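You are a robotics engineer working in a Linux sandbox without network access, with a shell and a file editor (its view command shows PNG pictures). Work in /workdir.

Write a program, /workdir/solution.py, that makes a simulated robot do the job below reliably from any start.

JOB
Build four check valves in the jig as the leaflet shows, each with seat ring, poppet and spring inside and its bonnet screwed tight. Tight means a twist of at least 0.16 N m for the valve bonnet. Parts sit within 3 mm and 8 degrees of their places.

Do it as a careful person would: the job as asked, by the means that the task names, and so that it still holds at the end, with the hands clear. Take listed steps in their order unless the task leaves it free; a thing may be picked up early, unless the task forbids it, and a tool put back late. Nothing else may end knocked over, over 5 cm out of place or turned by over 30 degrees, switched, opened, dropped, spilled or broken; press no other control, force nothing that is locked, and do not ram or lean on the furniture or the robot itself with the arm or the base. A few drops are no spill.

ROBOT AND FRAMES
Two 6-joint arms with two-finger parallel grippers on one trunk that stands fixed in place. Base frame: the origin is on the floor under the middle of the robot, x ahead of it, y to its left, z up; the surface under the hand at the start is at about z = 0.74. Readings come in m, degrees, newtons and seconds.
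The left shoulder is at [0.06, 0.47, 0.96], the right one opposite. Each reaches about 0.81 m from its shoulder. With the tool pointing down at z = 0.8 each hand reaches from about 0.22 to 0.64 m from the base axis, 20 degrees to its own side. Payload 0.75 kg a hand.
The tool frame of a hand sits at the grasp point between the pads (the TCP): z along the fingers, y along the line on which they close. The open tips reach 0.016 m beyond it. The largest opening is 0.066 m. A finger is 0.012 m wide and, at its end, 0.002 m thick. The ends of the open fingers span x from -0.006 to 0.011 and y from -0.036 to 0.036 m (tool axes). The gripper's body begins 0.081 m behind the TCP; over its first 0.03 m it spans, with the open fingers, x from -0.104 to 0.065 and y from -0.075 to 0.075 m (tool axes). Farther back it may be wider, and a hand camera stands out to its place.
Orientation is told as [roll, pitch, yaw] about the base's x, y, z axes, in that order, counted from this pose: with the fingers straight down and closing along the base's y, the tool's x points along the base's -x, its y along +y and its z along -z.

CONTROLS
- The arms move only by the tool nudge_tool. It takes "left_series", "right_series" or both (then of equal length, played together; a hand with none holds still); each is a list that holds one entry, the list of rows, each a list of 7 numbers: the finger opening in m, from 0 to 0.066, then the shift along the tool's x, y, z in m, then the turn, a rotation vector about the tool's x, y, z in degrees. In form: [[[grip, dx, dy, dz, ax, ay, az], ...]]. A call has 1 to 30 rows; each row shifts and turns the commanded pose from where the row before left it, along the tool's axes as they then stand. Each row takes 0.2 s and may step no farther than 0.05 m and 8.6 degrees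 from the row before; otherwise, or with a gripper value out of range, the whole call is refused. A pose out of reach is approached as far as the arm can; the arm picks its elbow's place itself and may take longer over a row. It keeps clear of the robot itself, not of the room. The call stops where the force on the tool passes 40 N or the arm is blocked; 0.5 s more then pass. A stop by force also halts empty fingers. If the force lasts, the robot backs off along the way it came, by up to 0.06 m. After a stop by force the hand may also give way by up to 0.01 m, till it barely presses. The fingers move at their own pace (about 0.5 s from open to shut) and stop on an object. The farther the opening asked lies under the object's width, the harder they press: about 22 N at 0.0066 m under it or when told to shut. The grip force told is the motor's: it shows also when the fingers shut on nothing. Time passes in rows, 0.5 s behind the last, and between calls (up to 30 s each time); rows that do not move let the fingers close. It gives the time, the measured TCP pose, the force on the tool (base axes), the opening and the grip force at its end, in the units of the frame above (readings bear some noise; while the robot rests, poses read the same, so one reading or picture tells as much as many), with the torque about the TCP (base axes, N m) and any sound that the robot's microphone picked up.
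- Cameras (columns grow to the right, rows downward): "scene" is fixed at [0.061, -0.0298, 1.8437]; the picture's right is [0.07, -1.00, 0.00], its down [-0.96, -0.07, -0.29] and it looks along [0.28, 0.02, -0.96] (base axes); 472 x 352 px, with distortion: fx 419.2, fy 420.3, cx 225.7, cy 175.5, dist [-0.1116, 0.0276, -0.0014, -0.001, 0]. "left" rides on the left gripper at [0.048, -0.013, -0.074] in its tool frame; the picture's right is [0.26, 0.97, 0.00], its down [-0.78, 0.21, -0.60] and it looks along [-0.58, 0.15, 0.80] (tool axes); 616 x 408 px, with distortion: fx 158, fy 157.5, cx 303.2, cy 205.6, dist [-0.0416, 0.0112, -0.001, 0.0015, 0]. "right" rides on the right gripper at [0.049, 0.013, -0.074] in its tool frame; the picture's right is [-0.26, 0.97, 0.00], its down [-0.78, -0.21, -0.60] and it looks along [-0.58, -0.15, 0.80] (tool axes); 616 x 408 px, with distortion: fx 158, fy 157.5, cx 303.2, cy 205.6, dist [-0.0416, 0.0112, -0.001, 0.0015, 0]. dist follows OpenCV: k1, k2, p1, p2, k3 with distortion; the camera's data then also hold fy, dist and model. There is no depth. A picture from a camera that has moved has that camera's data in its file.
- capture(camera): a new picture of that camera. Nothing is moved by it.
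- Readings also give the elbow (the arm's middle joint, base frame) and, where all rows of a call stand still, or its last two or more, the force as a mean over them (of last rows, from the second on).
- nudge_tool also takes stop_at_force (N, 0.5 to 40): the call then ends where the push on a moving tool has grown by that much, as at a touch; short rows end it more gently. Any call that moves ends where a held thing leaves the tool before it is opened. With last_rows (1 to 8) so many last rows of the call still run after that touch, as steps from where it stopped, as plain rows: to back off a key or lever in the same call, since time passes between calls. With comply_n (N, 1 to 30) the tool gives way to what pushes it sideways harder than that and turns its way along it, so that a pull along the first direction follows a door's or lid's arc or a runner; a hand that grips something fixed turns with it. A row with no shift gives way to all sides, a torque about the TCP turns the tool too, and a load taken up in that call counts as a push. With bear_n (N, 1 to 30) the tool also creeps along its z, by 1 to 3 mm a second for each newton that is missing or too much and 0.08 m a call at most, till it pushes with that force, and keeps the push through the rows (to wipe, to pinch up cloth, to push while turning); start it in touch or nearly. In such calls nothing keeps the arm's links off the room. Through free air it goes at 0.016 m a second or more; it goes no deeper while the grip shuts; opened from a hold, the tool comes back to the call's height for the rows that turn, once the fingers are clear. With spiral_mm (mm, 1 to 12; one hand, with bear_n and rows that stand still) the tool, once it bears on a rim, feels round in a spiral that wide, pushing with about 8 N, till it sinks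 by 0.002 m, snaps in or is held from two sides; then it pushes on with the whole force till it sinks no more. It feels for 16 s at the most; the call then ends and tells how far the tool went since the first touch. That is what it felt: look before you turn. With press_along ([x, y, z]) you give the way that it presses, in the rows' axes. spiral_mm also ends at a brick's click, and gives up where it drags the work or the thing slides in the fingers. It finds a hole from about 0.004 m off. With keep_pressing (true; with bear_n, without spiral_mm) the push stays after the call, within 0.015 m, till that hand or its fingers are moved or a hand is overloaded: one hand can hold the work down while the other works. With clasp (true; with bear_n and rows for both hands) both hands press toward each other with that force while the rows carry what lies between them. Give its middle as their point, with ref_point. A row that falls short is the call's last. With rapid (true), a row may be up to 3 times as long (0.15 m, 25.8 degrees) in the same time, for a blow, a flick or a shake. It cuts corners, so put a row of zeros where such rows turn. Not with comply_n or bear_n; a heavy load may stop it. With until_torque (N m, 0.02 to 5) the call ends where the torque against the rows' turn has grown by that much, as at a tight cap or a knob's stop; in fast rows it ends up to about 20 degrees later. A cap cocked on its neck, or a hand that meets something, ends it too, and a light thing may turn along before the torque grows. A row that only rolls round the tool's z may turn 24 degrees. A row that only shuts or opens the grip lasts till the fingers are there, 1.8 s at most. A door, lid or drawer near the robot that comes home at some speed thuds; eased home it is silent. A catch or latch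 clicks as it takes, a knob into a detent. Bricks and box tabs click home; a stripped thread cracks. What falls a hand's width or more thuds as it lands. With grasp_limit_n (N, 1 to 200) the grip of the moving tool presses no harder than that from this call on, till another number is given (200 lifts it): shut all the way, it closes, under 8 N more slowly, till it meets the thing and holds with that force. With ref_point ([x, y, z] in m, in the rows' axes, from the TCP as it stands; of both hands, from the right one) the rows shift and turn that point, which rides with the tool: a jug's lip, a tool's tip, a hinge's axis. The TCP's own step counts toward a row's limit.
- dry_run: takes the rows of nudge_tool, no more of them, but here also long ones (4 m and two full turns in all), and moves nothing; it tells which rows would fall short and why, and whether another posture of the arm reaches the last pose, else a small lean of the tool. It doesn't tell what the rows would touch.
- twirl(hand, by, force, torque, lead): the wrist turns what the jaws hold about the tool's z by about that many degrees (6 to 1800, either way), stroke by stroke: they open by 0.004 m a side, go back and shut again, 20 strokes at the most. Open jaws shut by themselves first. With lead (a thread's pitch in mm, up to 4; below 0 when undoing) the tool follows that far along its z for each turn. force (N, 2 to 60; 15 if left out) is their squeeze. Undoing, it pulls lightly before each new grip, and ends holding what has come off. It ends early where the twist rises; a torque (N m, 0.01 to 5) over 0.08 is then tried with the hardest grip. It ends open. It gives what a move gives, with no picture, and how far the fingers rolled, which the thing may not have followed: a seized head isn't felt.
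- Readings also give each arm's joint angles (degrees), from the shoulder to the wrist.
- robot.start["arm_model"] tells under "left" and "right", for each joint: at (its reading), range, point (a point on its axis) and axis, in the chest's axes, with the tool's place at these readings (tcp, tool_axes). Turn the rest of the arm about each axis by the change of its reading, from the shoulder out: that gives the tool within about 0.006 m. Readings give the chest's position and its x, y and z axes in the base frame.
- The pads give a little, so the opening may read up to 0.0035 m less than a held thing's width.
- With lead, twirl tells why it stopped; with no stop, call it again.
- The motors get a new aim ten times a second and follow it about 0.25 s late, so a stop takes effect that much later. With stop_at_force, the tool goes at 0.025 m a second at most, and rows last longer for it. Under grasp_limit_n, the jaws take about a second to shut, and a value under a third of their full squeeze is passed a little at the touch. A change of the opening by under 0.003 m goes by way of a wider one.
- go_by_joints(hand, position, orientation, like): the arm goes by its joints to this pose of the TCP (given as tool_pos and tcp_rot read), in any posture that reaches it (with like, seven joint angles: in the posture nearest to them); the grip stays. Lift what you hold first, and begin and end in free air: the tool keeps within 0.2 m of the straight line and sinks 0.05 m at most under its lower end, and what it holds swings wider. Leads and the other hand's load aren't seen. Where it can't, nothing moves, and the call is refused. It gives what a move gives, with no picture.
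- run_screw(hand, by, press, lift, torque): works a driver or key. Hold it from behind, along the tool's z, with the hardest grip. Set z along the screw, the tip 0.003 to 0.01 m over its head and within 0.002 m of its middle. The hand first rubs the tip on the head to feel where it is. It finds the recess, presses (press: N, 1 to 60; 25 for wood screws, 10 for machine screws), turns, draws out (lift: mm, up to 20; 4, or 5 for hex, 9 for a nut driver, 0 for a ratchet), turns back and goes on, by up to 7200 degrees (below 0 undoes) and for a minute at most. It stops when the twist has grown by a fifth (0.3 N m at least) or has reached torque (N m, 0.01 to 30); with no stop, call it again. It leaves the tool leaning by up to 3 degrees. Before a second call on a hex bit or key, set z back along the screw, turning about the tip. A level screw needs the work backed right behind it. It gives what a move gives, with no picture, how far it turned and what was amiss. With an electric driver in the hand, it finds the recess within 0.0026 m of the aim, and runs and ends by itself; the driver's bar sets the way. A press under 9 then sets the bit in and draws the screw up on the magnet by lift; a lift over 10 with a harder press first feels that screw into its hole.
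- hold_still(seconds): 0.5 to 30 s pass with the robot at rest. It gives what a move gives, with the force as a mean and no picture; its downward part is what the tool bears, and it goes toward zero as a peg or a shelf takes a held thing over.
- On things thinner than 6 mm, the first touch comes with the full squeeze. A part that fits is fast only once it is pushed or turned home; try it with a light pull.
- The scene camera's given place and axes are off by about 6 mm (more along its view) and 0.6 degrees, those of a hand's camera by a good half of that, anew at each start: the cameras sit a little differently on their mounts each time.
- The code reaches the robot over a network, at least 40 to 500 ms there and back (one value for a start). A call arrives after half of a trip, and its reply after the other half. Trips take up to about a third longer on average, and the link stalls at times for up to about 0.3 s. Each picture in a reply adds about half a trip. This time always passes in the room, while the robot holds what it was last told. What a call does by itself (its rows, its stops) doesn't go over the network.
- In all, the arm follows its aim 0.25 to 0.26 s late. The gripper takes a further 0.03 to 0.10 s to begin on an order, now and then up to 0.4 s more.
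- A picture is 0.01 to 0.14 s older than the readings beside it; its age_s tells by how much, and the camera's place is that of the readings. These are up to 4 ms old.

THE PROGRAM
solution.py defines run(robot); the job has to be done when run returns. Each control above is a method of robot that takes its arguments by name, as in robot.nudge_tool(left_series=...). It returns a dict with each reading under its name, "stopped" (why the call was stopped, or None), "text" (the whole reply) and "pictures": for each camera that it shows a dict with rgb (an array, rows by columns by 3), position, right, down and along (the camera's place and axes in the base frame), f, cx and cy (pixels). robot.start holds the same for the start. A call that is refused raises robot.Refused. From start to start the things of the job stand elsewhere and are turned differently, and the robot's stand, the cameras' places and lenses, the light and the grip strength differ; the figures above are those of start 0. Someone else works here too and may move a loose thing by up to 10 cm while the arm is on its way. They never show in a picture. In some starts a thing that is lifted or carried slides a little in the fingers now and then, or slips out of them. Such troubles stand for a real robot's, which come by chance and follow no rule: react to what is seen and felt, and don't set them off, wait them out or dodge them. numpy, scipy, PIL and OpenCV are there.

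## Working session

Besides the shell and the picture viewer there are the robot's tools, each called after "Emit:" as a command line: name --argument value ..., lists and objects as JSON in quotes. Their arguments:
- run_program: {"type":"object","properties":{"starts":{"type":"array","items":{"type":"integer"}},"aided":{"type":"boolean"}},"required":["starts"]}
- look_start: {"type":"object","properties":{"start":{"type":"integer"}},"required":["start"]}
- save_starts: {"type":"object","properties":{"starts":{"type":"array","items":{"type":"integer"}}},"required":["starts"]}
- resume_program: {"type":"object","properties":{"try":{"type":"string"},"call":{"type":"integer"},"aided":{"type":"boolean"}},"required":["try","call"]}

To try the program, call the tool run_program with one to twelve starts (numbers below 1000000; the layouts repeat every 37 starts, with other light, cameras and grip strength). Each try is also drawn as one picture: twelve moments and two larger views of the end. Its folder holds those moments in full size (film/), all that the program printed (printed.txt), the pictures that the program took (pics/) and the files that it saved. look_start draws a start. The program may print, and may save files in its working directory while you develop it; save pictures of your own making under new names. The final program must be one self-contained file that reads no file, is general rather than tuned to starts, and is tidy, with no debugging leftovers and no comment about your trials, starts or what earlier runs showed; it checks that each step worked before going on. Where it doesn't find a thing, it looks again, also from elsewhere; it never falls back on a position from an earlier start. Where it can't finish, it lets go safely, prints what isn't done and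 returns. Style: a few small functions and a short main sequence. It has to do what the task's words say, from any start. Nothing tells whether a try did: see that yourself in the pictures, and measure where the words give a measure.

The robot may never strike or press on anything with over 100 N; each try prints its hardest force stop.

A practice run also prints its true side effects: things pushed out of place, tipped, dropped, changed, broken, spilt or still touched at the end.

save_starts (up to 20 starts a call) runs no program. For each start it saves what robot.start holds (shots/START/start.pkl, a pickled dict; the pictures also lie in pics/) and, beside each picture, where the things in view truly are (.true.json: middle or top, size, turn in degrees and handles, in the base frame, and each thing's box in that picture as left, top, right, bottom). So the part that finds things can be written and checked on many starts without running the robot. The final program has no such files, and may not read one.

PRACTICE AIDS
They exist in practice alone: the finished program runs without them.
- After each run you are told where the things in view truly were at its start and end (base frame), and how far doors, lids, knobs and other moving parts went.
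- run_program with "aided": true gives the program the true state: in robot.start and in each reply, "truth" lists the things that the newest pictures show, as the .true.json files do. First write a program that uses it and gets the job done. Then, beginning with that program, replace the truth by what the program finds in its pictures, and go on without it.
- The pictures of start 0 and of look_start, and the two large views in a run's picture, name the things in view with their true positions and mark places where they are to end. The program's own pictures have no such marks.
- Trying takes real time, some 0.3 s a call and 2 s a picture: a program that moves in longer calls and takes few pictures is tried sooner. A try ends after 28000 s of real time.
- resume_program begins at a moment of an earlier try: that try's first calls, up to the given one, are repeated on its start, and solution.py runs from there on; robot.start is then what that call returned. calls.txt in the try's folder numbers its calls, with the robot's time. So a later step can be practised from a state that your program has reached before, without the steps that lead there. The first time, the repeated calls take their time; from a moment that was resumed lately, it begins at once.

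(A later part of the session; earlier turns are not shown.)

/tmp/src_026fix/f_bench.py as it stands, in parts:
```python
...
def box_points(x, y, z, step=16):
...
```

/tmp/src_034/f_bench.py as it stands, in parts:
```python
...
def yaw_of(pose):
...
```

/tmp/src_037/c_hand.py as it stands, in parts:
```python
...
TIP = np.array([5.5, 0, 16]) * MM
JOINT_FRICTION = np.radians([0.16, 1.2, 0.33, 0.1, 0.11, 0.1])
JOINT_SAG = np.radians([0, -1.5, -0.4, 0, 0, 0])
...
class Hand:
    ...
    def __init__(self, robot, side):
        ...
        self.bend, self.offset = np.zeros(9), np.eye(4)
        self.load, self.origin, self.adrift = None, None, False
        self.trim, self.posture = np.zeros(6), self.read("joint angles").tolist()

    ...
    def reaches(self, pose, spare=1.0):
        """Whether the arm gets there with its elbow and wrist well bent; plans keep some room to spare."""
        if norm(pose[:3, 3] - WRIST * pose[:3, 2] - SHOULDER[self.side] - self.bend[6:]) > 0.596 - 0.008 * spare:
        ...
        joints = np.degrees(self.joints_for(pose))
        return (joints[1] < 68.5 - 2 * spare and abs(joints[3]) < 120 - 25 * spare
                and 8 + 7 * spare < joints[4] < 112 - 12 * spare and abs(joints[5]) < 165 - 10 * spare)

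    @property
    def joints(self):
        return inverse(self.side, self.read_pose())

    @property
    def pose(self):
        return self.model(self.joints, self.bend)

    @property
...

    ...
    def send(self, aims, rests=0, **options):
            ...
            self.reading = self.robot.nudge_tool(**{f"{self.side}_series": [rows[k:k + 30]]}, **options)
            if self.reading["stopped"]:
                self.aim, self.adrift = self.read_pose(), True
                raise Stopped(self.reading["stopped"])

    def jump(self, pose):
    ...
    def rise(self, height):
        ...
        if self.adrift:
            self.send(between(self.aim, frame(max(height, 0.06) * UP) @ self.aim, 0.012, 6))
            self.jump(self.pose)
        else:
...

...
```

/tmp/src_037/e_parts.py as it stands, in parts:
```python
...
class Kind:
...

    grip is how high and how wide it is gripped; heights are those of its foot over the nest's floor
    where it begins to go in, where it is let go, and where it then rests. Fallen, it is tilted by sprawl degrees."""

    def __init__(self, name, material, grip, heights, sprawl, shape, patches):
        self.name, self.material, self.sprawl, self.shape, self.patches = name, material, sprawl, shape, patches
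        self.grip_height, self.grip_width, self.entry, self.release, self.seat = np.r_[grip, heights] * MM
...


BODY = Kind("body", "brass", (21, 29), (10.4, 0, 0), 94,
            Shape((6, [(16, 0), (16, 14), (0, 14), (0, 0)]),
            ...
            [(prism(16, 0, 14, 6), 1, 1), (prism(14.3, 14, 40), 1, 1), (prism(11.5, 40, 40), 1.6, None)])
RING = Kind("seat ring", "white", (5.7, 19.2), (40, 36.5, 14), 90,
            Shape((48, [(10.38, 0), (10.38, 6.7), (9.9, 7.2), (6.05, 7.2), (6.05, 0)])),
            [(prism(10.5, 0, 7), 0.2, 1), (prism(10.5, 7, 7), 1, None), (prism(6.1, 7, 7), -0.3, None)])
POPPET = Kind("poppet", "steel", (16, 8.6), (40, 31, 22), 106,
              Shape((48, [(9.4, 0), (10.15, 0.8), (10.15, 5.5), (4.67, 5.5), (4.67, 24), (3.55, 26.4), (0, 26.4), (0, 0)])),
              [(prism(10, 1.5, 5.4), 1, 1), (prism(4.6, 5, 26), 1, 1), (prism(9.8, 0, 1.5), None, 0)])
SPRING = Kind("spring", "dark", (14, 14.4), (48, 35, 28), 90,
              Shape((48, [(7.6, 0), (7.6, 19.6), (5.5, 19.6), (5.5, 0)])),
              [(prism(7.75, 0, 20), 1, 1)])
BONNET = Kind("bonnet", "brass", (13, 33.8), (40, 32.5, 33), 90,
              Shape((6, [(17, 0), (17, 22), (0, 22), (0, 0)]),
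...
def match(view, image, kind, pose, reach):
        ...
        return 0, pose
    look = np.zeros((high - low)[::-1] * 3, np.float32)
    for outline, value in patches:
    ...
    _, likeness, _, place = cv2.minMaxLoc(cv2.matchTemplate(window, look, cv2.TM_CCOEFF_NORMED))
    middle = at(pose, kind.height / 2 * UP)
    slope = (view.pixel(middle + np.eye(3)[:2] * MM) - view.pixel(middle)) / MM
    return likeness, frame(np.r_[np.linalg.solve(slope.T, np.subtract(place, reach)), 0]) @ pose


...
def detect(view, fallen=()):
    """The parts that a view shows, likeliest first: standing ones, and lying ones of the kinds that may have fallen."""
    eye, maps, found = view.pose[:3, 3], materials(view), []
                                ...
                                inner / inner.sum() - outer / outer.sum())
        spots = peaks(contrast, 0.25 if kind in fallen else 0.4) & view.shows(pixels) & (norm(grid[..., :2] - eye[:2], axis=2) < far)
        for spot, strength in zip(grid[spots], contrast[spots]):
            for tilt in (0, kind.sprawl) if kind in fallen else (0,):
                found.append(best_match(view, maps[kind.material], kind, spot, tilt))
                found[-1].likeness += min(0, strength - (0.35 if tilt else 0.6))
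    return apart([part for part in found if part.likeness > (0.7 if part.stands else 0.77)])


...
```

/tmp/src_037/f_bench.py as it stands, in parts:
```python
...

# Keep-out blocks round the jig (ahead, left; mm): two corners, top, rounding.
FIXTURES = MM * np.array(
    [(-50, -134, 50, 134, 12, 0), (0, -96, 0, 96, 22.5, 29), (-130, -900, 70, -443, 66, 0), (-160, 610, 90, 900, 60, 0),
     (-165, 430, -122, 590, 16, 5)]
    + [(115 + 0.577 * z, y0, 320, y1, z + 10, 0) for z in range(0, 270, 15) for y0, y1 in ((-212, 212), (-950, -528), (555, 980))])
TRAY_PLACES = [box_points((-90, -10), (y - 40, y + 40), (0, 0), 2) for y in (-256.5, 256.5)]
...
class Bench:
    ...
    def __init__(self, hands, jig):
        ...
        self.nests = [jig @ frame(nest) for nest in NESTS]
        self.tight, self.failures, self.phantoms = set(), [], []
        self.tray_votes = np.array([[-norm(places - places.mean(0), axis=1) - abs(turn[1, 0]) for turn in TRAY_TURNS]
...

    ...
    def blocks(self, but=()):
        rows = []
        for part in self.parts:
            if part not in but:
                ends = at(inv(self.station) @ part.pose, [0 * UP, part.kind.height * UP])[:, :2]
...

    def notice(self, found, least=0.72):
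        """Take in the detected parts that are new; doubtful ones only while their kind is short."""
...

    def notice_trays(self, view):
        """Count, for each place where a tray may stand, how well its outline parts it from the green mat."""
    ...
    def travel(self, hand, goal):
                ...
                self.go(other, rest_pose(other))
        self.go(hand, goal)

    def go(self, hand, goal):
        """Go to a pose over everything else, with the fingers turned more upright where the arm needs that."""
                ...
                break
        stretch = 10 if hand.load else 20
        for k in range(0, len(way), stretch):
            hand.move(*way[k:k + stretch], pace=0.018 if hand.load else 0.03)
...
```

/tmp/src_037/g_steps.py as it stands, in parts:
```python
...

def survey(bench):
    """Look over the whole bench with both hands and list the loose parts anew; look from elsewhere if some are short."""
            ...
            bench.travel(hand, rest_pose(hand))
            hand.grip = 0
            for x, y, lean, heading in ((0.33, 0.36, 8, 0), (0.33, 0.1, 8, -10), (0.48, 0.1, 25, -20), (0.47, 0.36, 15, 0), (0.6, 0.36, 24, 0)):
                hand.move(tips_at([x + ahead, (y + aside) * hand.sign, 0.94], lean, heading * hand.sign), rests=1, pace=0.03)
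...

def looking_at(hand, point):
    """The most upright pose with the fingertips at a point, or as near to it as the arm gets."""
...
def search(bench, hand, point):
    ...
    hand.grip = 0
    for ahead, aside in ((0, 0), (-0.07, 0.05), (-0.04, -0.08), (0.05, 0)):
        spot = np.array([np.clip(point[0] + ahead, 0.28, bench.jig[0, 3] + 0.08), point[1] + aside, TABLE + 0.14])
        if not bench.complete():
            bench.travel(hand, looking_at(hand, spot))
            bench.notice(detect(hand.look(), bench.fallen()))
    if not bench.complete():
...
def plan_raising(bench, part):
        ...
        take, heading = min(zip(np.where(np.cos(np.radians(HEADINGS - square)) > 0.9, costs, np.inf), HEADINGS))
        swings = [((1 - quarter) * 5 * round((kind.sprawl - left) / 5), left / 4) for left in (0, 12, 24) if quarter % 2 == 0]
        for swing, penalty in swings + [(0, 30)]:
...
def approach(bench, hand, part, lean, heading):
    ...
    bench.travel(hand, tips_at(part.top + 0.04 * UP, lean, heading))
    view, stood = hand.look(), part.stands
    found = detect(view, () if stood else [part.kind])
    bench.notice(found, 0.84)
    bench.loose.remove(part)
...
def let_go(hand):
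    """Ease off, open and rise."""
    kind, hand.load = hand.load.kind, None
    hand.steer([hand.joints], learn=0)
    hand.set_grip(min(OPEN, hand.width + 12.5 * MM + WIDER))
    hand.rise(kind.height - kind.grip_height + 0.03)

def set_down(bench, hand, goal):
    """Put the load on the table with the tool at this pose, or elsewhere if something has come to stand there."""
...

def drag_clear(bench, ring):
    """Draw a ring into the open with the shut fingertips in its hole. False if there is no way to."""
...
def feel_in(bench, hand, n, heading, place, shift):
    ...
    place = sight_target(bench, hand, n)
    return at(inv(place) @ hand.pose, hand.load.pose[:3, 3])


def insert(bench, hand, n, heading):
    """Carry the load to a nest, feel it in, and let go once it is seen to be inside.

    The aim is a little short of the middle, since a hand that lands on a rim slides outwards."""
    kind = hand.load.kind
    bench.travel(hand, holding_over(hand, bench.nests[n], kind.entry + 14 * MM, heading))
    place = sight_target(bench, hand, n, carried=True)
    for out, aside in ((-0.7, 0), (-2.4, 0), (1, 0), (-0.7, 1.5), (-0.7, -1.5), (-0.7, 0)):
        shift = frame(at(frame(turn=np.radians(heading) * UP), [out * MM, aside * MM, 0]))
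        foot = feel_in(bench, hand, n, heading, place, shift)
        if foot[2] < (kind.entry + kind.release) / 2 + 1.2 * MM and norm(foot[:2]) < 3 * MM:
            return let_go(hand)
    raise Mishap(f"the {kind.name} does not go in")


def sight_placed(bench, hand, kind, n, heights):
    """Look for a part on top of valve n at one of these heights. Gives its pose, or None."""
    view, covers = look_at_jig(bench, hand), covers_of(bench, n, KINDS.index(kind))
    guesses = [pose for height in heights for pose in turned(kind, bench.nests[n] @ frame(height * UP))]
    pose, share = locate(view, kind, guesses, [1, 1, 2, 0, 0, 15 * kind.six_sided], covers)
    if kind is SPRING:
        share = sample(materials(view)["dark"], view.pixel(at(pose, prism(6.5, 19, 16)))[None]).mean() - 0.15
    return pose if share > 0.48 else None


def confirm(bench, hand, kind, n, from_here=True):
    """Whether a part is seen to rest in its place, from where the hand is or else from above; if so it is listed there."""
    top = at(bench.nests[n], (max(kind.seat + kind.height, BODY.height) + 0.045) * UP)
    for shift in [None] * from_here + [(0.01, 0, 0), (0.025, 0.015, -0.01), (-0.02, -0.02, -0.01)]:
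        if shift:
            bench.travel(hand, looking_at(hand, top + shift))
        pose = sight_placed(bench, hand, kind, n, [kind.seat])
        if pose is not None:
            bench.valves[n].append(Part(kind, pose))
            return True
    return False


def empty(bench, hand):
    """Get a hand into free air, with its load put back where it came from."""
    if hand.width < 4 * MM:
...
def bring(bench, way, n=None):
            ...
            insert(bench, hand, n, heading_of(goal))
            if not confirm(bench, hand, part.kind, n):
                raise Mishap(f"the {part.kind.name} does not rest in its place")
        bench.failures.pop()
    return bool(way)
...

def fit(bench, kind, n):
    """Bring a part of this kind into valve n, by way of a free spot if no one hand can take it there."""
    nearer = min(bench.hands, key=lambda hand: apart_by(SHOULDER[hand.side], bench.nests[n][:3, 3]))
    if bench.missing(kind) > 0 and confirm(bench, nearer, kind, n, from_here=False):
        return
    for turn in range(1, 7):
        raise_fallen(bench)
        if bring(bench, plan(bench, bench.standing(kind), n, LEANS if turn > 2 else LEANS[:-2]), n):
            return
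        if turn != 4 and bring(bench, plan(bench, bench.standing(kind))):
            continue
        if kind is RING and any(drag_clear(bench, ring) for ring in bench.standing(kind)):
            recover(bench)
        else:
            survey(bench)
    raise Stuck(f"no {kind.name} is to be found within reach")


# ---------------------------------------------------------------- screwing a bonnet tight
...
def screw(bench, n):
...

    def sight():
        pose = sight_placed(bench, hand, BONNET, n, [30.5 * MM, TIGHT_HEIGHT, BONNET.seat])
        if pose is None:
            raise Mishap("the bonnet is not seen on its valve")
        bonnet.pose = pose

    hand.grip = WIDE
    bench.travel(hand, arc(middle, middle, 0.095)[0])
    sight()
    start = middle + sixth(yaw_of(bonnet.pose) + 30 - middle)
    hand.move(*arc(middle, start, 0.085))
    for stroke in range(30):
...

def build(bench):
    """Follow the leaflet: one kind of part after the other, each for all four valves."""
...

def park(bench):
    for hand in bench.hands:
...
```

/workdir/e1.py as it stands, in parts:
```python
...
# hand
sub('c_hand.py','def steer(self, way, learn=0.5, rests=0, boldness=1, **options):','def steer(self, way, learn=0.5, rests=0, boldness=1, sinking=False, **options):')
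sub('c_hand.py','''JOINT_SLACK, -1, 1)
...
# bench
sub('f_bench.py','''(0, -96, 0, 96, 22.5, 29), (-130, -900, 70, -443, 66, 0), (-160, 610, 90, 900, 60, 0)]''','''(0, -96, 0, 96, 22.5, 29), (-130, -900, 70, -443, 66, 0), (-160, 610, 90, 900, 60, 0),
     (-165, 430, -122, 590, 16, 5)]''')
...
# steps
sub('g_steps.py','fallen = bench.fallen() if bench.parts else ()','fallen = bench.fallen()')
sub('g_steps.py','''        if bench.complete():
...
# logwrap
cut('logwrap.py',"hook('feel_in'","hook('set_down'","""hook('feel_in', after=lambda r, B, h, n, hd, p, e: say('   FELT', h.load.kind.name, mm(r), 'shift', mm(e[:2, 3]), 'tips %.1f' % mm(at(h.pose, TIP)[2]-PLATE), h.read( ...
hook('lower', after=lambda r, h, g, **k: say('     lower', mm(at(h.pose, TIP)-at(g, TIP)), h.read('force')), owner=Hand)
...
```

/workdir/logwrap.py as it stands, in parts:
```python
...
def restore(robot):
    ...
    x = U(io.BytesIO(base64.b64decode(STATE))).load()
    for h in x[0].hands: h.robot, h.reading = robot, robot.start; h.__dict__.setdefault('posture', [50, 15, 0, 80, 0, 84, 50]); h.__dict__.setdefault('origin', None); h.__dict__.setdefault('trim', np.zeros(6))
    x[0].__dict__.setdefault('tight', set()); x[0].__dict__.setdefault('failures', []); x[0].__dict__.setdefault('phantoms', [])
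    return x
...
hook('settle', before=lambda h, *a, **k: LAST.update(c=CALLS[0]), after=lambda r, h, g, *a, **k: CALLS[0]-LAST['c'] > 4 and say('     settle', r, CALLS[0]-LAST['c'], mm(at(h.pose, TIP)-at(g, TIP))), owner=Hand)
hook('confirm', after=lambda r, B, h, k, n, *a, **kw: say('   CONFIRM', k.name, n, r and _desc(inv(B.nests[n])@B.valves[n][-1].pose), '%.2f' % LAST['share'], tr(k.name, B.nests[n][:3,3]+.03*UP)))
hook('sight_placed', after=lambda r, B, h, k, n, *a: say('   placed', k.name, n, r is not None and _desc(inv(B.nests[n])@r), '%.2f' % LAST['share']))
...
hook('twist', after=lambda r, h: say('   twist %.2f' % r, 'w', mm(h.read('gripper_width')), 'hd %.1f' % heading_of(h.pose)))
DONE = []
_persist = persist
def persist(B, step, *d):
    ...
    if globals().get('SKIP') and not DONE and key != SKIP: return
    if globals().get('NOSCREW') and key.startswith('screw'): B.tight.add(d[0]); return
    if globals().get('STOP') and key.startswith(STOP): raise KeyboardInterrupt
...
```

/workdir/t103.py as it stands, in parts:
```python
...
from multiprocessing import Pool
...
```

```bash
cd /workdir && cat > e39.py <<'E'
from ed import *
# ---- hand
sub('c_hand.py','''JOINT_FRICTION =''','''HULL = np.array([(x, y * s, z) for s in (-1, 1)
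                 for x, y, z in ((25, 75, -85), (-25, 75, -85), (60, 23, -90), (-108, 21, -90), (0, 0, -200))]) * MM
JOINT_FRICTION =''')
sub('c_hand.py','''        self.load, self.origin, self.adrift = None, None, False
''','''        self.load, self.origin, self.adrift, self.misjudged = None, None, False, []
''')
cut('c_hand.py','''        """Whether the arm gets there''','''        return (joints[1] <''','''        """Whether the arm gets there, well bent and clear of the trunk; plans keep some room to spare."""
        if norm(pose[:3, 3] - WRIST * pose[:3, 2] - SHOULDER[self.side] - self.bend[6:]) > 0.596 - 0.008 * spare:
            return False
        joints = self.joints_for(pose)
        if pose[0, 3] < 0.4:
            x, _, z = at(forward(self.side, joints), HULL).T
            if np.min(x + 0.3 * np.maximum(z - 0.85, 0)) < 0.165 + 0.012 * spare:
                return False
        joints = np.degrees(joints)
''')
sub('c_hand.py','''            if self.reading["stopped"]:
                self.aim, self.adrift = self.read_pose(), True
                raise Stopped(self.reading["stopped"])
''','''            if self.reading["stopped"] or "out of reach" in self.reading["text"]:
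                self.aim, self.adrift = self.read_pose(), True
                raise Stopped(self.reading["stopped"] or f"the {self.side} arm fell short")
''')
sub('c_hand.py','''            self.send(between(self.aim, frame(max(height, 0.06) * UP) @ self.aim, 0.012, 6))
''','''            off_trunk = 0 if self.reaches(frame(0.07 * UP) @ self.pose, 0.3) or self.aim[0, 3] > 0.4 else 0.02
            self.send(between(self.aim, frame([off_trunk, 0, max(height, 0.06)]) @ self.aim, 0.012, 6))
''')
# ---- parts
sub('e_parts.py','Fallen, it is tilted by sprawl degrees.','Fallen, it is tilted by one of sprawls (degrees).')
sub('e_parts.py','heights, sprawl, shape, patches):','heights, sprawls, shape, patches):')
sub('e_parts.py','self.sprawl, self.shape, self.patches = name, material, sprawl, shape','self.sprawls, self.shape, self.patches = name, material, sprawls, shape')
sub('e_parts.py','(10.4, 0, 0), 94,','(10.4, 0, 0), [94],'); sub('e_parts.py','14), 90,','14), [90],'); sub('e_parts.py','22), 106,','22), [106],'); sub('e_parts.py','28), 90,','28), [90],'); sub('e_parts.py','33), 90,','33), [90, 112],')
sub('e_parts.py','''    @property
    def stands(self):
        return self.pose[2, 2] > 0.8
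''','''    @property
    def tilt(self):
        return np.degrees(np.arccos(np.clip(self.pose[2, 2], -1, 1)))

    @property
    def stands(self):
        return self.tilt < 37
''')
cut('e_parts.py','''    look = np.zeros((high''','''    middle = at(pose, kind.height / 2 * UP)
    slope''','''    look, far = np.zeros((high - low)[::-1] * 3, np.float32), np.ones((high - low)[::-1] * 3, np.uint8)
    for image_of, outline, value in [(far, corners, 0)] + [(look, *patch) for patch in patches]:
        cv2.fillConvexPoly(image_of, cv2.convexHull(np.int32(((outline - low) * 3 + 1) * 16)), value, shift=4)
    near = np.float32(cv2.distanceTransform(far, cv2.DIST_L2, 3)[1::3, 1::3] < 3 * margin)
    window = cv2.getRectSubPix(image, (high - low + 2 * reach).tolist(), ((low + high - 1) / 2).tolist())
    likeness = cv2.matchTemplate(window, cv2.GaussianBlur(look, (0, 0), 2)[1::3, 1::3], cv2.TM_CCOEFF_NORMED, mask=near)
    _, likeness, _, place = cv2.minMaxLoc(np.where(np.abs(likeness) < 1, likeness, 0))
''')
sub('e_parts.py','0.25 if kind in fallen else 0.4','0.25 if kind in fallen else 0.3')
sub('e_parts.py','''for tilt in (0, kind.sprawl) if kind in fallen else (0,):''','''for tilt in [0] + kind.sprawls * (kind in fallen):''')
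sub('e_parts.py','''strength - (0.35 if tilt else 0.6))''','''strength - (0.15 if kind is SPRING else 0) - (0.3 if tilt else 0.45))''')
sub('e_parts.py','''if part.likeness > (0.7 if part.stands else 0.77)])''','''if part.likeness > 0.55])''')
sub('e_parts.py','''"""The parts that a view shows, likeliest first''','''"""The parts that a view seems to show, likeliest first''')
# ---- bench
sub('f_bench.py','''     (-165, 430, -122, 590, 16, 5)]''','''     (-165, 430, -122, 590, 16, 5), (-900, -990, -240, 990, -500, 0)]''')
sub('f_bench.py','''y0, 320, y1''','''y0, 900, y1''')
sub('f_bench.py','''# Keep-out blocks round the jig (ahead, left; mm): two corners, top, rounding.''','''# Keep-out blocks round the jig, and the drop at the table's edge (ahead, left; mm): two corners, top, rounding.''')
sub('f_bench.py','''self.tight, self.failures, self.phantoms = set(), [], []''','''self.tight, self.failures, self.phantoms, self.bumps = set(), [], [], []''')
sub('f_bench.py','''        for part in self.parts:
            if part not in but:''','''        for part in self.parts + self.bumps:
            if part not in but:''')
cut('f_bench.py','''    def notice(self, found''','''    def notice_trays''','''    def nearer(self, point):
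        return min(self.hands, key=lambda hand: apart_by(SHOULDER[hand.side], point))

    def look(self, hand):
        """A picture in which to find loose parts."""
        view = hand.look()
        for part in sum(self.valves, []):
            view.hide(part.points, margin=3)
        return view

    def is_new(self, part):
        """Whether a find lies where a part can be, where none is known, and where none has been sought twice in vain."""
        return (self.gaps(part.middle[None], FIXTURES)[0].min() > 2 * MM
                and all(apart_by(other.middle, part.middle) > 20 * MM for other in self.loose)
                and sum((other.kind, other.stands) == (part.kind, part.stands)
                        and apart_by(other.middle, part.middle) < 10 * MM for other in self.phantoms) < 2)

    def notice(self, found, least=0.72):
        """Take in the detected parts that are new; doubtful ones only while their kind is short."""
        for part in found:
            needed = least + 0.05 * (not part.stands) if self.missing(part.kind) > 0 else 0.84 if part.stands else 1
            if part.likeness > needed and self.is_new(part):
                self.loose.append(part)

''')
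sub('f_bench.py','''        stretch = 10 if hand.load else 20
''','''        stretch, way = 10 if hand.load else 20, [pose for pose in way if hand.reaches(pose, -1)]
''')
# ---- steps
cut('g_steps.py','def survey(bench):','def looking_at','''def sweep(bench, ahead, aside):
    """What both hands' cameras find on a round over the whole bench, shifted by so much."""
    found, fallen = [], bench.fallen()
    for hand in bench.hands:
        bench.travel(hand, rest_pose(hand))
        hand.grip = 0
        for x, y, lean, heading in ((0.33, 0.36, 8, 0), (0.33, 0.1, 8, -10), (0.48, 0.1, 25, -20), (0.47, 0.36, 15, 0), (0.6, 0.36, 24, 0)):
            hand.move(tips_at([max(x + ahead, 0.3), (y + aside) * hand.sign, 0.94], lean, heading * hand.sign), rests=1, pace=0.03)
            view = bench.look(hand)
            found += detect(view, fallen)
            bench.notice_trays(view)
    return found


def look_closely(bench, hand, point):
    """What a hand's camera finds from close over a point."""
    hand.grip = 0
    bench.travel(hand, looking_at(hand, point))
    return detect(bench.look(hand), bench.fallen())


def survey(bench):
    """List the loose parts anew. If some are short, look closely at doubtful finds, and go round again elsewhere."""
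    found, visited = [], []
    for ahead, aside in ((0, 0), (-0.05, 0.09), (0.02, -0.07)):
        found += sweep(bench, ahead, aside)
        bench.loose = []
        bench.notice(apart(found))
        doubtful = [part for part in apart(found) if bench.missing(part.kind) > 0 and bench.is_new(part)
                    and all(apart_by(part.middle, spot) > 20 * MM for spot in visited)]
        for part in doubtful[:4]:
            if bench.missing(part.kind) > 0:
                visited.append(part.middle)
                found += look_closely(bench, bench.nearer(part.middle), part.top + 0.06 * UP)
                bench.notice(apart(found))
        if bench.complete():
            return
    bench.phantoms = []


''')
cut('g_steps.py','''    hand.grip = 0
    for ahead, aside in ((0, 0), (-0.07''','''    if not bench.complete():
        survey''','''    for ahead, aside in ((0, 0), (-0.07, 0.05), (-0.04, -0.08), (0.05, 0)):
        spot = np.array([np.clip(point[0] + ahead, 0.28, bench.jig[0, 3] + 0.08), point[1] + aside, TABLE + 0.14])
        if not bench.complete():
            bench.notice(look_closely(bench, hand, spot))
''')
sub('g_steps.py','''round((kind.sprawl - left) / 5), left / 4) for left in (0, 12, 24) if''','''round((part.tilt - left) / 5), left / 4) for left in (0, 12, 24, 33) if''')
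sub('g_steps.py','''    view, stood = hand.look(), part.stands
    found = detect(view, () if stood else [part.kind])
''','''    view, stood = bench.look(hand), part.stands
    found = [seen for seen in detect(view, () if stood else [part.kind]) if seen.likeness > 0.7]
''')
sub('g_steps.py','''    """Ease off, open and rise."""
    kind, hand.load = hand.load.kind, None
    hand.steer([hand.joints], learn=0)
''','''    """Open and rise."""
    kind, hand.load = hand.load.kind, None
''')
cut('g_steps.py','def set_down(','def drag_clear','''def touch_down(bench, hand, goal):
    """Lower the load onto the table with the tool at this pose. False if something is seen or felt to be in the way."""
    kind = hand.load.kind
    bench.travel(hand, frame(0.07 * UP) @ goal)
    view = bench.look(hand)
    sight_load(hand, view, shifts=slides(kind))
    bench.notice(detect(view), 0.8)
    goal = frame((TABLE - at(goal, hand.load.points)[:, 2].min()) * UP) @ goal
    if any(apart_by(part.middle, at(goal, hand.load.middle)) < part.kind.radius + kind.radius + 4 * MM for part in bench.loose):
        return False
    hand.move(frame(14 * MM * UP) @ goal)
    hand.lower(frame(-5 * MM * UP) @ goal)
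    if at(hand.pose, hand.load.points)[:, 2].min() < TABLE + 10 * MM:
        return True
    bench.bumps.append(Part(BONNET, resting(BONNET, at(goal, hand.load.middle), 0)))
    hand.rise(0.05)
    return False


def set_down(bench, hand, goal):
    """Put the load on the table with the tool at this pose, or elsewhere if something has come to stand there."""
    kind = hand.load.kind
    for _ in range(4):
        if touch_down(bench, hand, goal):
            part = Part(kind, hand.pose @ hand.load.pose)
            part.pose = (resting(kind, part.pose[:3, 3], yaw_of(part.pose)) if part.stands
                         else resting(kind, part.middle, part.azimuth, kind.sprawls[0]))
            bench.loose.append(part)
            return let_go(hand)
        goal = frame((free_spot(bench, hand, lean_of(goal), kind) - at(goal, hand.load.middle)) * [1, 1, 0]) @ goal
    raise Mishap(f"there is no room to set the {kind.name} down")


''')
cut('g_steps.py','def insert(','def empty(','''def insert(bench, hand, n, heading):
    """Carry the load to a nest, feel it in, and let go once it is seen to be inside.

    The aim is a little short of the middle, since a hand that lands on a rim slides outwards. A close-fitting part
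    that has gone in tells by how much this hand misjudges such parts."""
    kind, facing = hand.load.kind, frame(turn=np.radians(heading) * UP)
    bias = kind.six_sided * np.sum(hand.misjudged, 0) / (len(hand.misjudged) + 0.3) - [0.7 * MM * (1 + (kind is BONNET)), 0]
    bench.travel(hand, holding_over(hand, bench.nests[n], kind.entry + 14 * MM, heading))
    place = sight_target(bench, hand, n, carried=True)
    for further in np.array([(0, 0), (-1.7, 0), (1.7, 0), (0, 1.5), (0, -1.5), (0, 0)]) * MM:
        foot = feel_in(bench, hand, n, heading, place, frame(at(facing, np.r_[bias + further, 0])))
        if foot[2] < (kind.entry + kind.release) / 2 + 1.2 * MM and norm(foot[:2]) < 3 * MM:
            hand.misjudged += [at(inv(facing) @ place, foot)[:2] - at(inv(facing), place[:3, 3])[:2]] * kind.six_sided
            return let_go(hand)
    raise Mishap(f"the {kind.name} does not go in")


def sight_ring(view, body):
    """In a body's brass bore a ring shows grey; one that stands on edge catches the light. Gives its pose, or None."""
    mouth = box_points((-10, 10), (-10, 10), (40, 40), 1)
    pixels = view.pixel(at(body, mouth[norm(mouth[:, :2], axis=1) < 10 * MM]))
    red, _, blue = sample(view.rgb, pixels[None])[0].T
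    if not view.shows(pixels).all() or np.mean(blue > 0.7 * red) < 0.06:
        return None
    return body @ frame(RING.seat * UP, [0, np.pi / 2 * (np.percentile(blue, 95) > 1.1 * np.median(red)), 0])


def sight_spring(view, body):
    """A spring shows dark round the stem, over a body's rim. Gives its pose, or None."""
    maps, side = materials(view), prism(7, 13, 16)
    facing = unit(side[:, :2]) @ unit(at(inv(body), view.pose[:3, 3])[:2]) > 0.5
    coil = np.vstack([prism(6.5, 19, 19, 16), side[facing]]) + box_points((-1.5, 1.5), (-1.5, 1.5), (0, 0), 1.5)[:, None]
    pose, dark = body @ frame(SPRING.seat * UP), np.minimum(maps["dark"] + 0.3, 1) * (maps["brass"] < 0.3) * (view.hidden == 0)
    return pose if sample(dark, view.pixel(at(pose, coil))).mean(1).max() > 0.67 else None


def sight_placed(bench, hand, kind, n):
    """Look for a part on top of valve n; a bonnet may be set on, screwed down or cocked. Gives its pose, or None."""
    view, nest, covers = look_at_jig(bench, hand), bench.nests[n], covers_of(bench, n, KINDS.index(kind))
    if kind in (RING, SPRING):
        return (sight_ring if kind is RING else sight_spring)(view, bench.valves[n][0].pose)
    heights = [30.5 * MM, TIGHT_HEIGHT, kind.seat] if kind is BONNET else [kind.seat]
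    guesses = [pose for height in heights for pose in turned(kind, nest @ frame(height * UP))]
    pose, share = locate(view, kind, guesses, [1, 1, 2, 0, 0, 15 * kind.six_sided], covers)
    if kind is BONNET and share < 0.6:
        cocked = [pose for axis in unit(prism(1, 0, 0, 8)[:8]) for pose in turned(kind, nest @ frame(35.4 * MM * UP, 0.21 * axis))]
        pose, share = max((pose, share), locate(view, kind, cocked, [1, 1, 1, 4, 4, 15], covers), key=lambda fit: fit[1])
    return pose if share > (0.55 if kind is BONNET else 0.48) else None


def confirm(bench, kind, n, hand=None):
    """Whether a part is seen in valve n, by this hand from where it is or else from above; the valve's list follows that."""
    top = at(bench.nests[n], (max(kind.seat + kind.height, BODY.height) + 0.045) * UP)
    for shift in [None] * bool(hand) + [(0.01, 0, 0), (0.015, 0.01, 0.04), (0.025, -0.015, -0.01)]:
        if shift:
            hand = bench.nearer(top)
            bench.travel(hand, looking_at(hand, top + shift))
        pose = sight_placed(bench, hand, kind, n)
        if pose is not None:
            break
    bench.valves[n][KINDS.index(kind):] = [] if pose is None else [Part(kind, pose)]
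    return pose is not None


def review(bench, kind, n, hand):
    if not confirm(bench, kind, n, hand):
        raise Mishap(f"the {kind.name} does not rest in its place")


def stir(bench, hand, n):
    """Topple a ring that stands on edge in its body, with the shut fingertips."""
    hand.grip, goal = 0, looking_at(hand, at(bench.nests[n], 30 * MM * UP))
    bench.travel(hand, frame(0.035 * UP) @ goal)
    look_at_jig(bench, hand)
    hand.settle(frame(0.014 * UP) @ goal, MM)
    hand.lower(goal, wiggle=True)
    hand.rise(0.05)


def pull_upright(bench, hand, n):
    """Take a cocked bonnet by its spout, and draw that over the middle of the valve."""
    spout = 39 * MM * UP
    hand.grip, goal = 0.04, looking_at(hand, at(bench.nests[n], BONNET.seat * UP + spout))
    start = frame(at(bench.valves[n][-1].pose, spout) - at(goal, TIP)) @ goal
    bench.travel(hand, frame(0.03 * UP) @ start)
    look_at_jig(bench, hand)
    hand.settle(start, MM, MM, 4)
    hand.set_grip(0)
    hand.settle(goal, MM, MM, 3)
    hand.set_grip(0.04)
    hand.rise(0.04)


def straighten(bench, kind, n):
    """Right the newest part of a valve if it sits askew."""
    hand = bench.nearer(bench.nests[n][:3, 3])
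    for _ in range(4):
        if bench.valves[n][-1].tilt < 5:
            return
        (stir if kind is RING else pull_upright)(bench, hand, n)
        review(bench, kind, n, hand)
    raise Mishap(f"the {kind.name} sits askew")


''')
sub('g_steps.py','''            if not confirm(bench, hand, part.kind, n):
                raise Mishap(f"the {part.kind.name} does not rest in its place")
''','''            review(bench, part.kind, n, hand)
''')
cut('g_steps.py','def fit(','    for turn in range(1, 7)','''def fetch(bench, kind, n):
    """Bring a part of this kind into valve n, by way of a free spot if no one hand can take it there."""
    if bench.missing(kind) > 0 and confirm(bench, kind, n):
        return
''')
cut('g_steps.py','''    def sight():
        pose = sight_placed''','''    hand.grip = WIDE
''','''    def sight():
        review(bench, BONNET, n, hand)
        bonnet.pose = bench.valves[n][-1].pose
        if bonnet.tilt > 5:
            raise Mishap("the bonnet sits askew")

''')
sub('g_steps.py','''    sight()
    start = middle''','''    sight()
    bench.travel(hand, arc(middle, middle, 0.095)[0])
    start = middle''')
cut('g_steps.py','def build(','def park','''def fit(bench, kind, n):
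    """Do one step of the leaflet on valve n."""
    if len(bench.valves[n]) == KINDS.index(kind):
        fetch(bench, kind, n)
    straighten(bench, kind, n)
    if kind is BONNET:
        screw(bench, n)


def build(bench):
    """Follow the leaflet: one kind of part after the other, each for all four valves."""
    persist(bench, survey)
    persist(bench, clear_behind_jig)
    for kind, n in itertools.product(KINDS, np.argsort([abs(nest[1, 3]) for nest in bench.nests])):
        persist(bench, fit, kind, n)


''')
E
python e39.py && python - <<'E'
from ed import *
sub('logwrap.py',"hook('confirm', after=lambda r, B, h, k, n, *a, **kw:","hook('confirm', after=lambda r, B, k, n, *a, **kw:")
sub('logwrap.py',"h.__dict__.setdefault('origin', None);","h.__dict__.setdefault('origin', None); h.__dict__.setdefault('misjudged', []);")
sub('logwrap.py',"x[0].__dict__.setdefault('tight', set());","x[0].__dict__.setdefault('tight', set()); x[0].__dict__.setdefault('bumps', []);")
sub('logwrap.py',"    if globals().get('NOSCREW') and key.startswith('screw'): B.tight.add(d[0]); return\n","")
sub('logwrap.py',"DONE = []\n","hook('stir', lambda B, h, n: say(' STIR', h.side, n))\nhook('pull_upright', lambda B, h, n: say(' PULL', h.side, n))\nhook('look_closely', after=lambda r, B, h, p: say(' closely', h.side, mm(p[:2]), [(q.kind.name[:3]+'_'*(not q.stands), round(q.likeness, 2)) for q in r if apart_by(q.middle, p) < .03]))\nif globals().get('NOSCREW'): screw = lambda B, n: None\nDONE = []\n")
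E
grep -n "sprawl\b" src/*.py; grep -c "out of reach" runs/037_*/log.txt | tr '\n' ' '; python - <<'E'
from devlib import *
for s in range(25,37): print(s,sum('out of reach' in r.get('text','') for n,k,r in load_log('37:%d'%s)),end=' | ')
E
```

```text
runs/037_start25/log.txt:0 runs/037_start26/log.txt:0 runs/037_start27/log.txt:0 runs/037_start28/log.txt:0 runs/037_start29/log.txt:0 runs/037_start30/log.txt:0 runs/037_start31/log.txt:0 runs/037_start32/log.txt:0 runs/037_start33/log.txt:0 runs/037_start34/log.txt:0 runs/037_start35/log.txt:0 runs/037_start36/log.txt:0 25 20 | 26 0 | 27 20 | 28 0 | 29 0 | 30 0 | 31 0 | 32 0 | 33 0 | 34 0 | 35 0 | 36 0 | 
```

```bash
cd /workdir && python - <<'E'
from ed import *
sub('g_steps.py','''    return at(inv(place) @ hand.pose, hand.load.pose[:3, 3])''','''    return at(hand.pose, hand.load.pose[:3, 3]) - place[:3, 3]''')
sub('g_steps.py','''[at(inv(facing) @ place, foot)[:2] - at(inv(facing), place[:3, 3])[:2]]''','''[at(inv(facing), foot)[:2]]''')
sub('f_bench.py','''        self.go(hand, goal)

''','''        if len(between(hand.pose, goal, 6 * MM, 3)) > 1:
            self.go(hand, goal)

''')
E
cat > t111.py <<'E'
from devlib import *
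from t74 import fresh
from multiprocessing import Pool
extra={'37:30':[('poppet',np.array([.591,.107]))],'37:35':[('spring',np.array([.421,-.531]))]}
def one(run):
    B=fresh(run); c0=[int(l.split()[0]) for l in open(run_dir(run)+'/log.txt') if 'STEP' in l][:2]; t=time.time()
    V=list(views(run,set(range(c0[0],c0[1]+1))))[:10]; known=[(p.kind.name,p.middle) for p in state(run,'clear_behind_jig').loose]+extra.get(run,[])
    found=sum([detect(v) for v in V],[]); t=(time.time()-t)/10
    B.loose=[]; B.notice(apart(found))
    d=lambda p:'%s%s %.2f@%d,%d'%(p.kind.name[:3],'_'*(not p.stands),p.likeness,*mm(at(inv(B.station),p.middle))[:2])
    true=lambda p:any(nm==p.kind.name and apart_by(m,p.middle)<.015 for nm,m in known)
    out='%s %s %.1fs extra[%s] weak[%s] doubtful[%s]'%(run,[4-B.missing(k) for k in KINDS],t,' '.join(d(p) for p in B.loose if not true(p)),' '.join(d(p) for p in B.loose if p.likeness<.8),' '.join(d(p)+'T'*true(p) for p in [p for p in apart(found) if B.missing(p.kind)>0 and B.is_new(p)][:4]))
    f2=apart(sum([detect(v,KINDS) for v in V[1::3]],[]))
    return out+' lying[%s]'%' '.join(d(p)+'!'*(not B.is_new(p)) for p in f2 if not p.stands and p.likeness>.76 and B.gaps(p.middle[None],FIXTURES)[0].min()>2*MM)
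if __name__=='__main__':
    with Pool(2) as P:
        for o in P.imap(one,['37:%d'%s for s in range(25,37)]+['27:%d'%s for s in range(13,25)]): print(o)
E
time python t111.py; python - <<'E'
from devlib import *
for run,c,f in (('37:31',109,()),('37:28',1518,[BONNET]),('37:28',1630,[BONNET])):
    for v in views(run,{c}):
        if not f:
            p=[x for x in v.notes if x[0]=='fit'][-1]; v.hide(BODY.shape.points,p[2]); save('v/a.png',draw(v,[(np.argwhere(v.hidden[::4,::4])[:,::-1]*4,(255,0,0))],1.5,r=2))
        F=detect(v,f); print([(p.kind.name,mm(p.middle),round(p.tilt),round(p.likeness,2)) for p in F if p.kind is BONNET])
        if f: p=[p for p in F if p.kind is BONNET][0]; sight_loose(v,p,3.5,0); print(mm(p.middle),p.tilt,track(v,BONNET,p.pose,[1,1,1,1,1,1])[1])
E
```

```text
37:25 [4, 4, 4, 4, 4] 0.6s extra[] weak[spr 0.79@202,-258] doubtful[] lying[spr_ 0.81@205,-258!]
37:26 [4, 4, 4, 4, 4] 0.7s extra[] weak[spr 0.80@-197,-234] doubtful[] lying[bon_ 0.84@8,258!]
37:27 [4, 4, 4, 4, 4] 0.5s extra[] weak[bon 0.76@-142,381] doubtful[] lying[spr_ 0.85@-71,-223! pop_ 0.78@-121,393]
37:28 [4, 4, 4, 4, 4] 0.5s extra[] weak[] doubtful[] lying[spr_ 0.87@-158,-211! pop_ 0.83@-66,-263! spr_ 0.80@-63,-226!]
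37:29 [4, 4, 4, 4, 4] 0.6s extra[] weak[pop 0.74@96,-176] doubtful[] lying[]
37:30 [4, 4, 3, 3, 3] 0.5s extra[] weak[] doubtful[pop 0.71@-134,380 spr 0.70@39,-181T pop 0.70@68,67T spr 0.63@145,-224] lying[]
37:31 [4, 4, 4, 4, 4] 0.7s extra[] weak[] doubtful[] lying[spr_ 0.88@-32,-191!]
37:32 [4, 4, 4, 4, 4] 0.6s extra[pop 0.83@35,-147] weak[] doubtful[] lying[]
37:33 [4, 4, 4, 4, 4] 0.6s extra[] weak[] doubtful[] lying[spr_ 0.87@-81,-190!]
37:34 [4, 4, 4, 4, 4] 0.7s extra[] weak[] doubtful[] lying[pop_ 0.79@164,-255! pop_ 0.78@-153,419]
37:35 [4, 4, 4, 3, 4] 0.5s extra[] weak[] doubtful[spr 0.66@-180,185 spr 0.58@-107,-427T spr 0.57@-180,323 spr 0.56@-44,165] lying[pop_ 0.83@-158,-75! pop_ 0.82@25,-303! pop_ 0.80@-101,-126! pop_ 0.78@139,-259!]
37:36 [4, 4, 4, 4, 4] 0.6s extra[] weak[] doubtful[] lying[]
27:13 [5, 4, 4, 3, 3] 0.7s extra[bod 0.85@-138,376] weak[pop 0.76@-66,-24] doubtful[spr 0.69@219,-238T spr 0.59@62,606 spr 0.58@-176,322] lying[spr_ 0.85@-41,-246! pop_ 0.82@-32,-181! spr_ 0.79@221,-235]
27:14 [4, 4, 4, 4, 4] 0.7s extra[] weak[] doubtful[] lying[spr_ 0.82@-41,-181! pop_ 0.80@-87,-317!]
27:15 [4, 4, 4, 4, 4] 0.6s extra[] weak[] doubtful[] lying[bon_ 0.76@-113,42]
27:16 [4, 4, 4, 3, 4] 0.6s extra[] weak[] doubtful[spr 0.70@-199,-289 spr 0.68@-62,-8T spr 0.66@145,-231] lying[]
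27:17 [4, 4, 4, 4, 4] 0.7s extra[] weak[] doubtful[] lying[pop_ 0.82@171,-336!]
27:18 [4, 4, 4, 3, 4] 0.6s extra[] weak[] doubtful[spr 0.65@16,-315T spr 0.56@-175,331] lying[]
27:19 [4, 4, 4, 4, 4] 0.6s extra[] weak[] doubtful[] lying[]
27:20 [4, 4, 4, 4, 4] 0.7s extra[] weak[spr 0.73@41,-153] doubtful[] lying[]
27:21 [4, 4, 4, 4, 4] 0.7s extra[] weak[spr 0.78@62,-175 pop 0.76@86,-88] doubtful[] lying[bon_ 0.87@-205,315! pop_ 0.85@-93,-208!]
27:22 [4, 4, 4, 4, 4] 0.6s extra[] weak[] doubtful[] lying[]
27:23 [4, 4, 4, 4, 4] 0.7s extra[] weak[] doubtful[] lying[spr_ 0.83@-156,-212! pop_ 0.79@124,-247! pop_ 0.77@-155,417]
27:24 [4, 4, 4, 4, 4] 0.5s extra[] weak[] doubtful[] lying[pop_ 0.83@39,261!]
[('bonnet', array([433. ,  44.1, 765. ]), 0, 0.87)]
[('bonnet', array([335.4, -60. , 759. ]), 90, 0.8)]
[334.8 -59.8 761.5] 89.78968746205597 0.3657142857142857
[('bonnet', array([333.5, -58.9, 757.4]), 112, 0.8)]
[330.2 -58.5 759. ] 111.90254123302736 0.5089285714285714
real	3m53.168s
user	7m36.240s
sys	0m3.007s
```

```bash
cd /workdir && python - <<'E'
from devlib import *
from t74 import fresh
ims=[]
for run,c,f in (('37:28',1518,[BONNET]),('37:28',1630,[BONNET])):
    for v in views(run,{c}):
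        F=[p for p in detect(v,f) if p.kind is BONNET]; u=v.pixel(np.array([.31,-.05,.755])); print(mm(v.pose[:3,3]))
        M=materials(v)['brass']
        for t in (90,112):
            for sp in ([.31,-.05,.757],[.32,-.055,.757]):
                p=best_match(v,M,BONNET,np.array(sp),t); print(t,mm(p.middle),round(p.azimuth),round(p.likeness,2))
        ims.append(label(draw(v,[(v.pixel(q.points[::5]),(255,0,0)) for q in F]+[(v.pixel(p.points[::5]),(0,0,255))],3,(int(u[0])-70,int(u[1])-60,140,120),r=3),'%s %d'%(run,c)))
run='27:13'; B=fresh(run); c0=[int(l.split()[0]) for l in open(run_dir(run)+'/log.txt') if 'STEP' in l][:2]; p=at(B.station,np.array([-.138,.376,.02]))
for v in list(views(run,set(range(c0[0],c0[1]+1))))[:5]:
    u=v.pixel(p)
    if 0<u[0]<616 and 0<u[1]<400:
        M=materials(v)['brass']
        ims.append(label(draw(v,[],3,(int(u[0])-40,int(u[1])-40,80,80)),'bod %.2f bon %.2f'%tuple(best_match(v,M,k,p,0).likeness for k in (BODY,BONNET))))
save('v/a.png',tile(ims,4))
E
```

```text
[224. -32. 852.]
90 [311.6 -54.  759. ] 165 0.86
90 [313.  -54.6 759. ] 165 0.82
112 [310.1 -52.6 757.4] 165 0.9
112 [311.3 -53.8 757.4] 165 0.91
[232.4  -7.1 847. ]
90 [312.5 -51.9 759. ] 165 0.86
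90 [315.  -52.2 759. ] 160 0.79
112 [311.  -52.4 757.4] 165 0.91
112 [311.4 -52.3 757.4] 165 0.92
```

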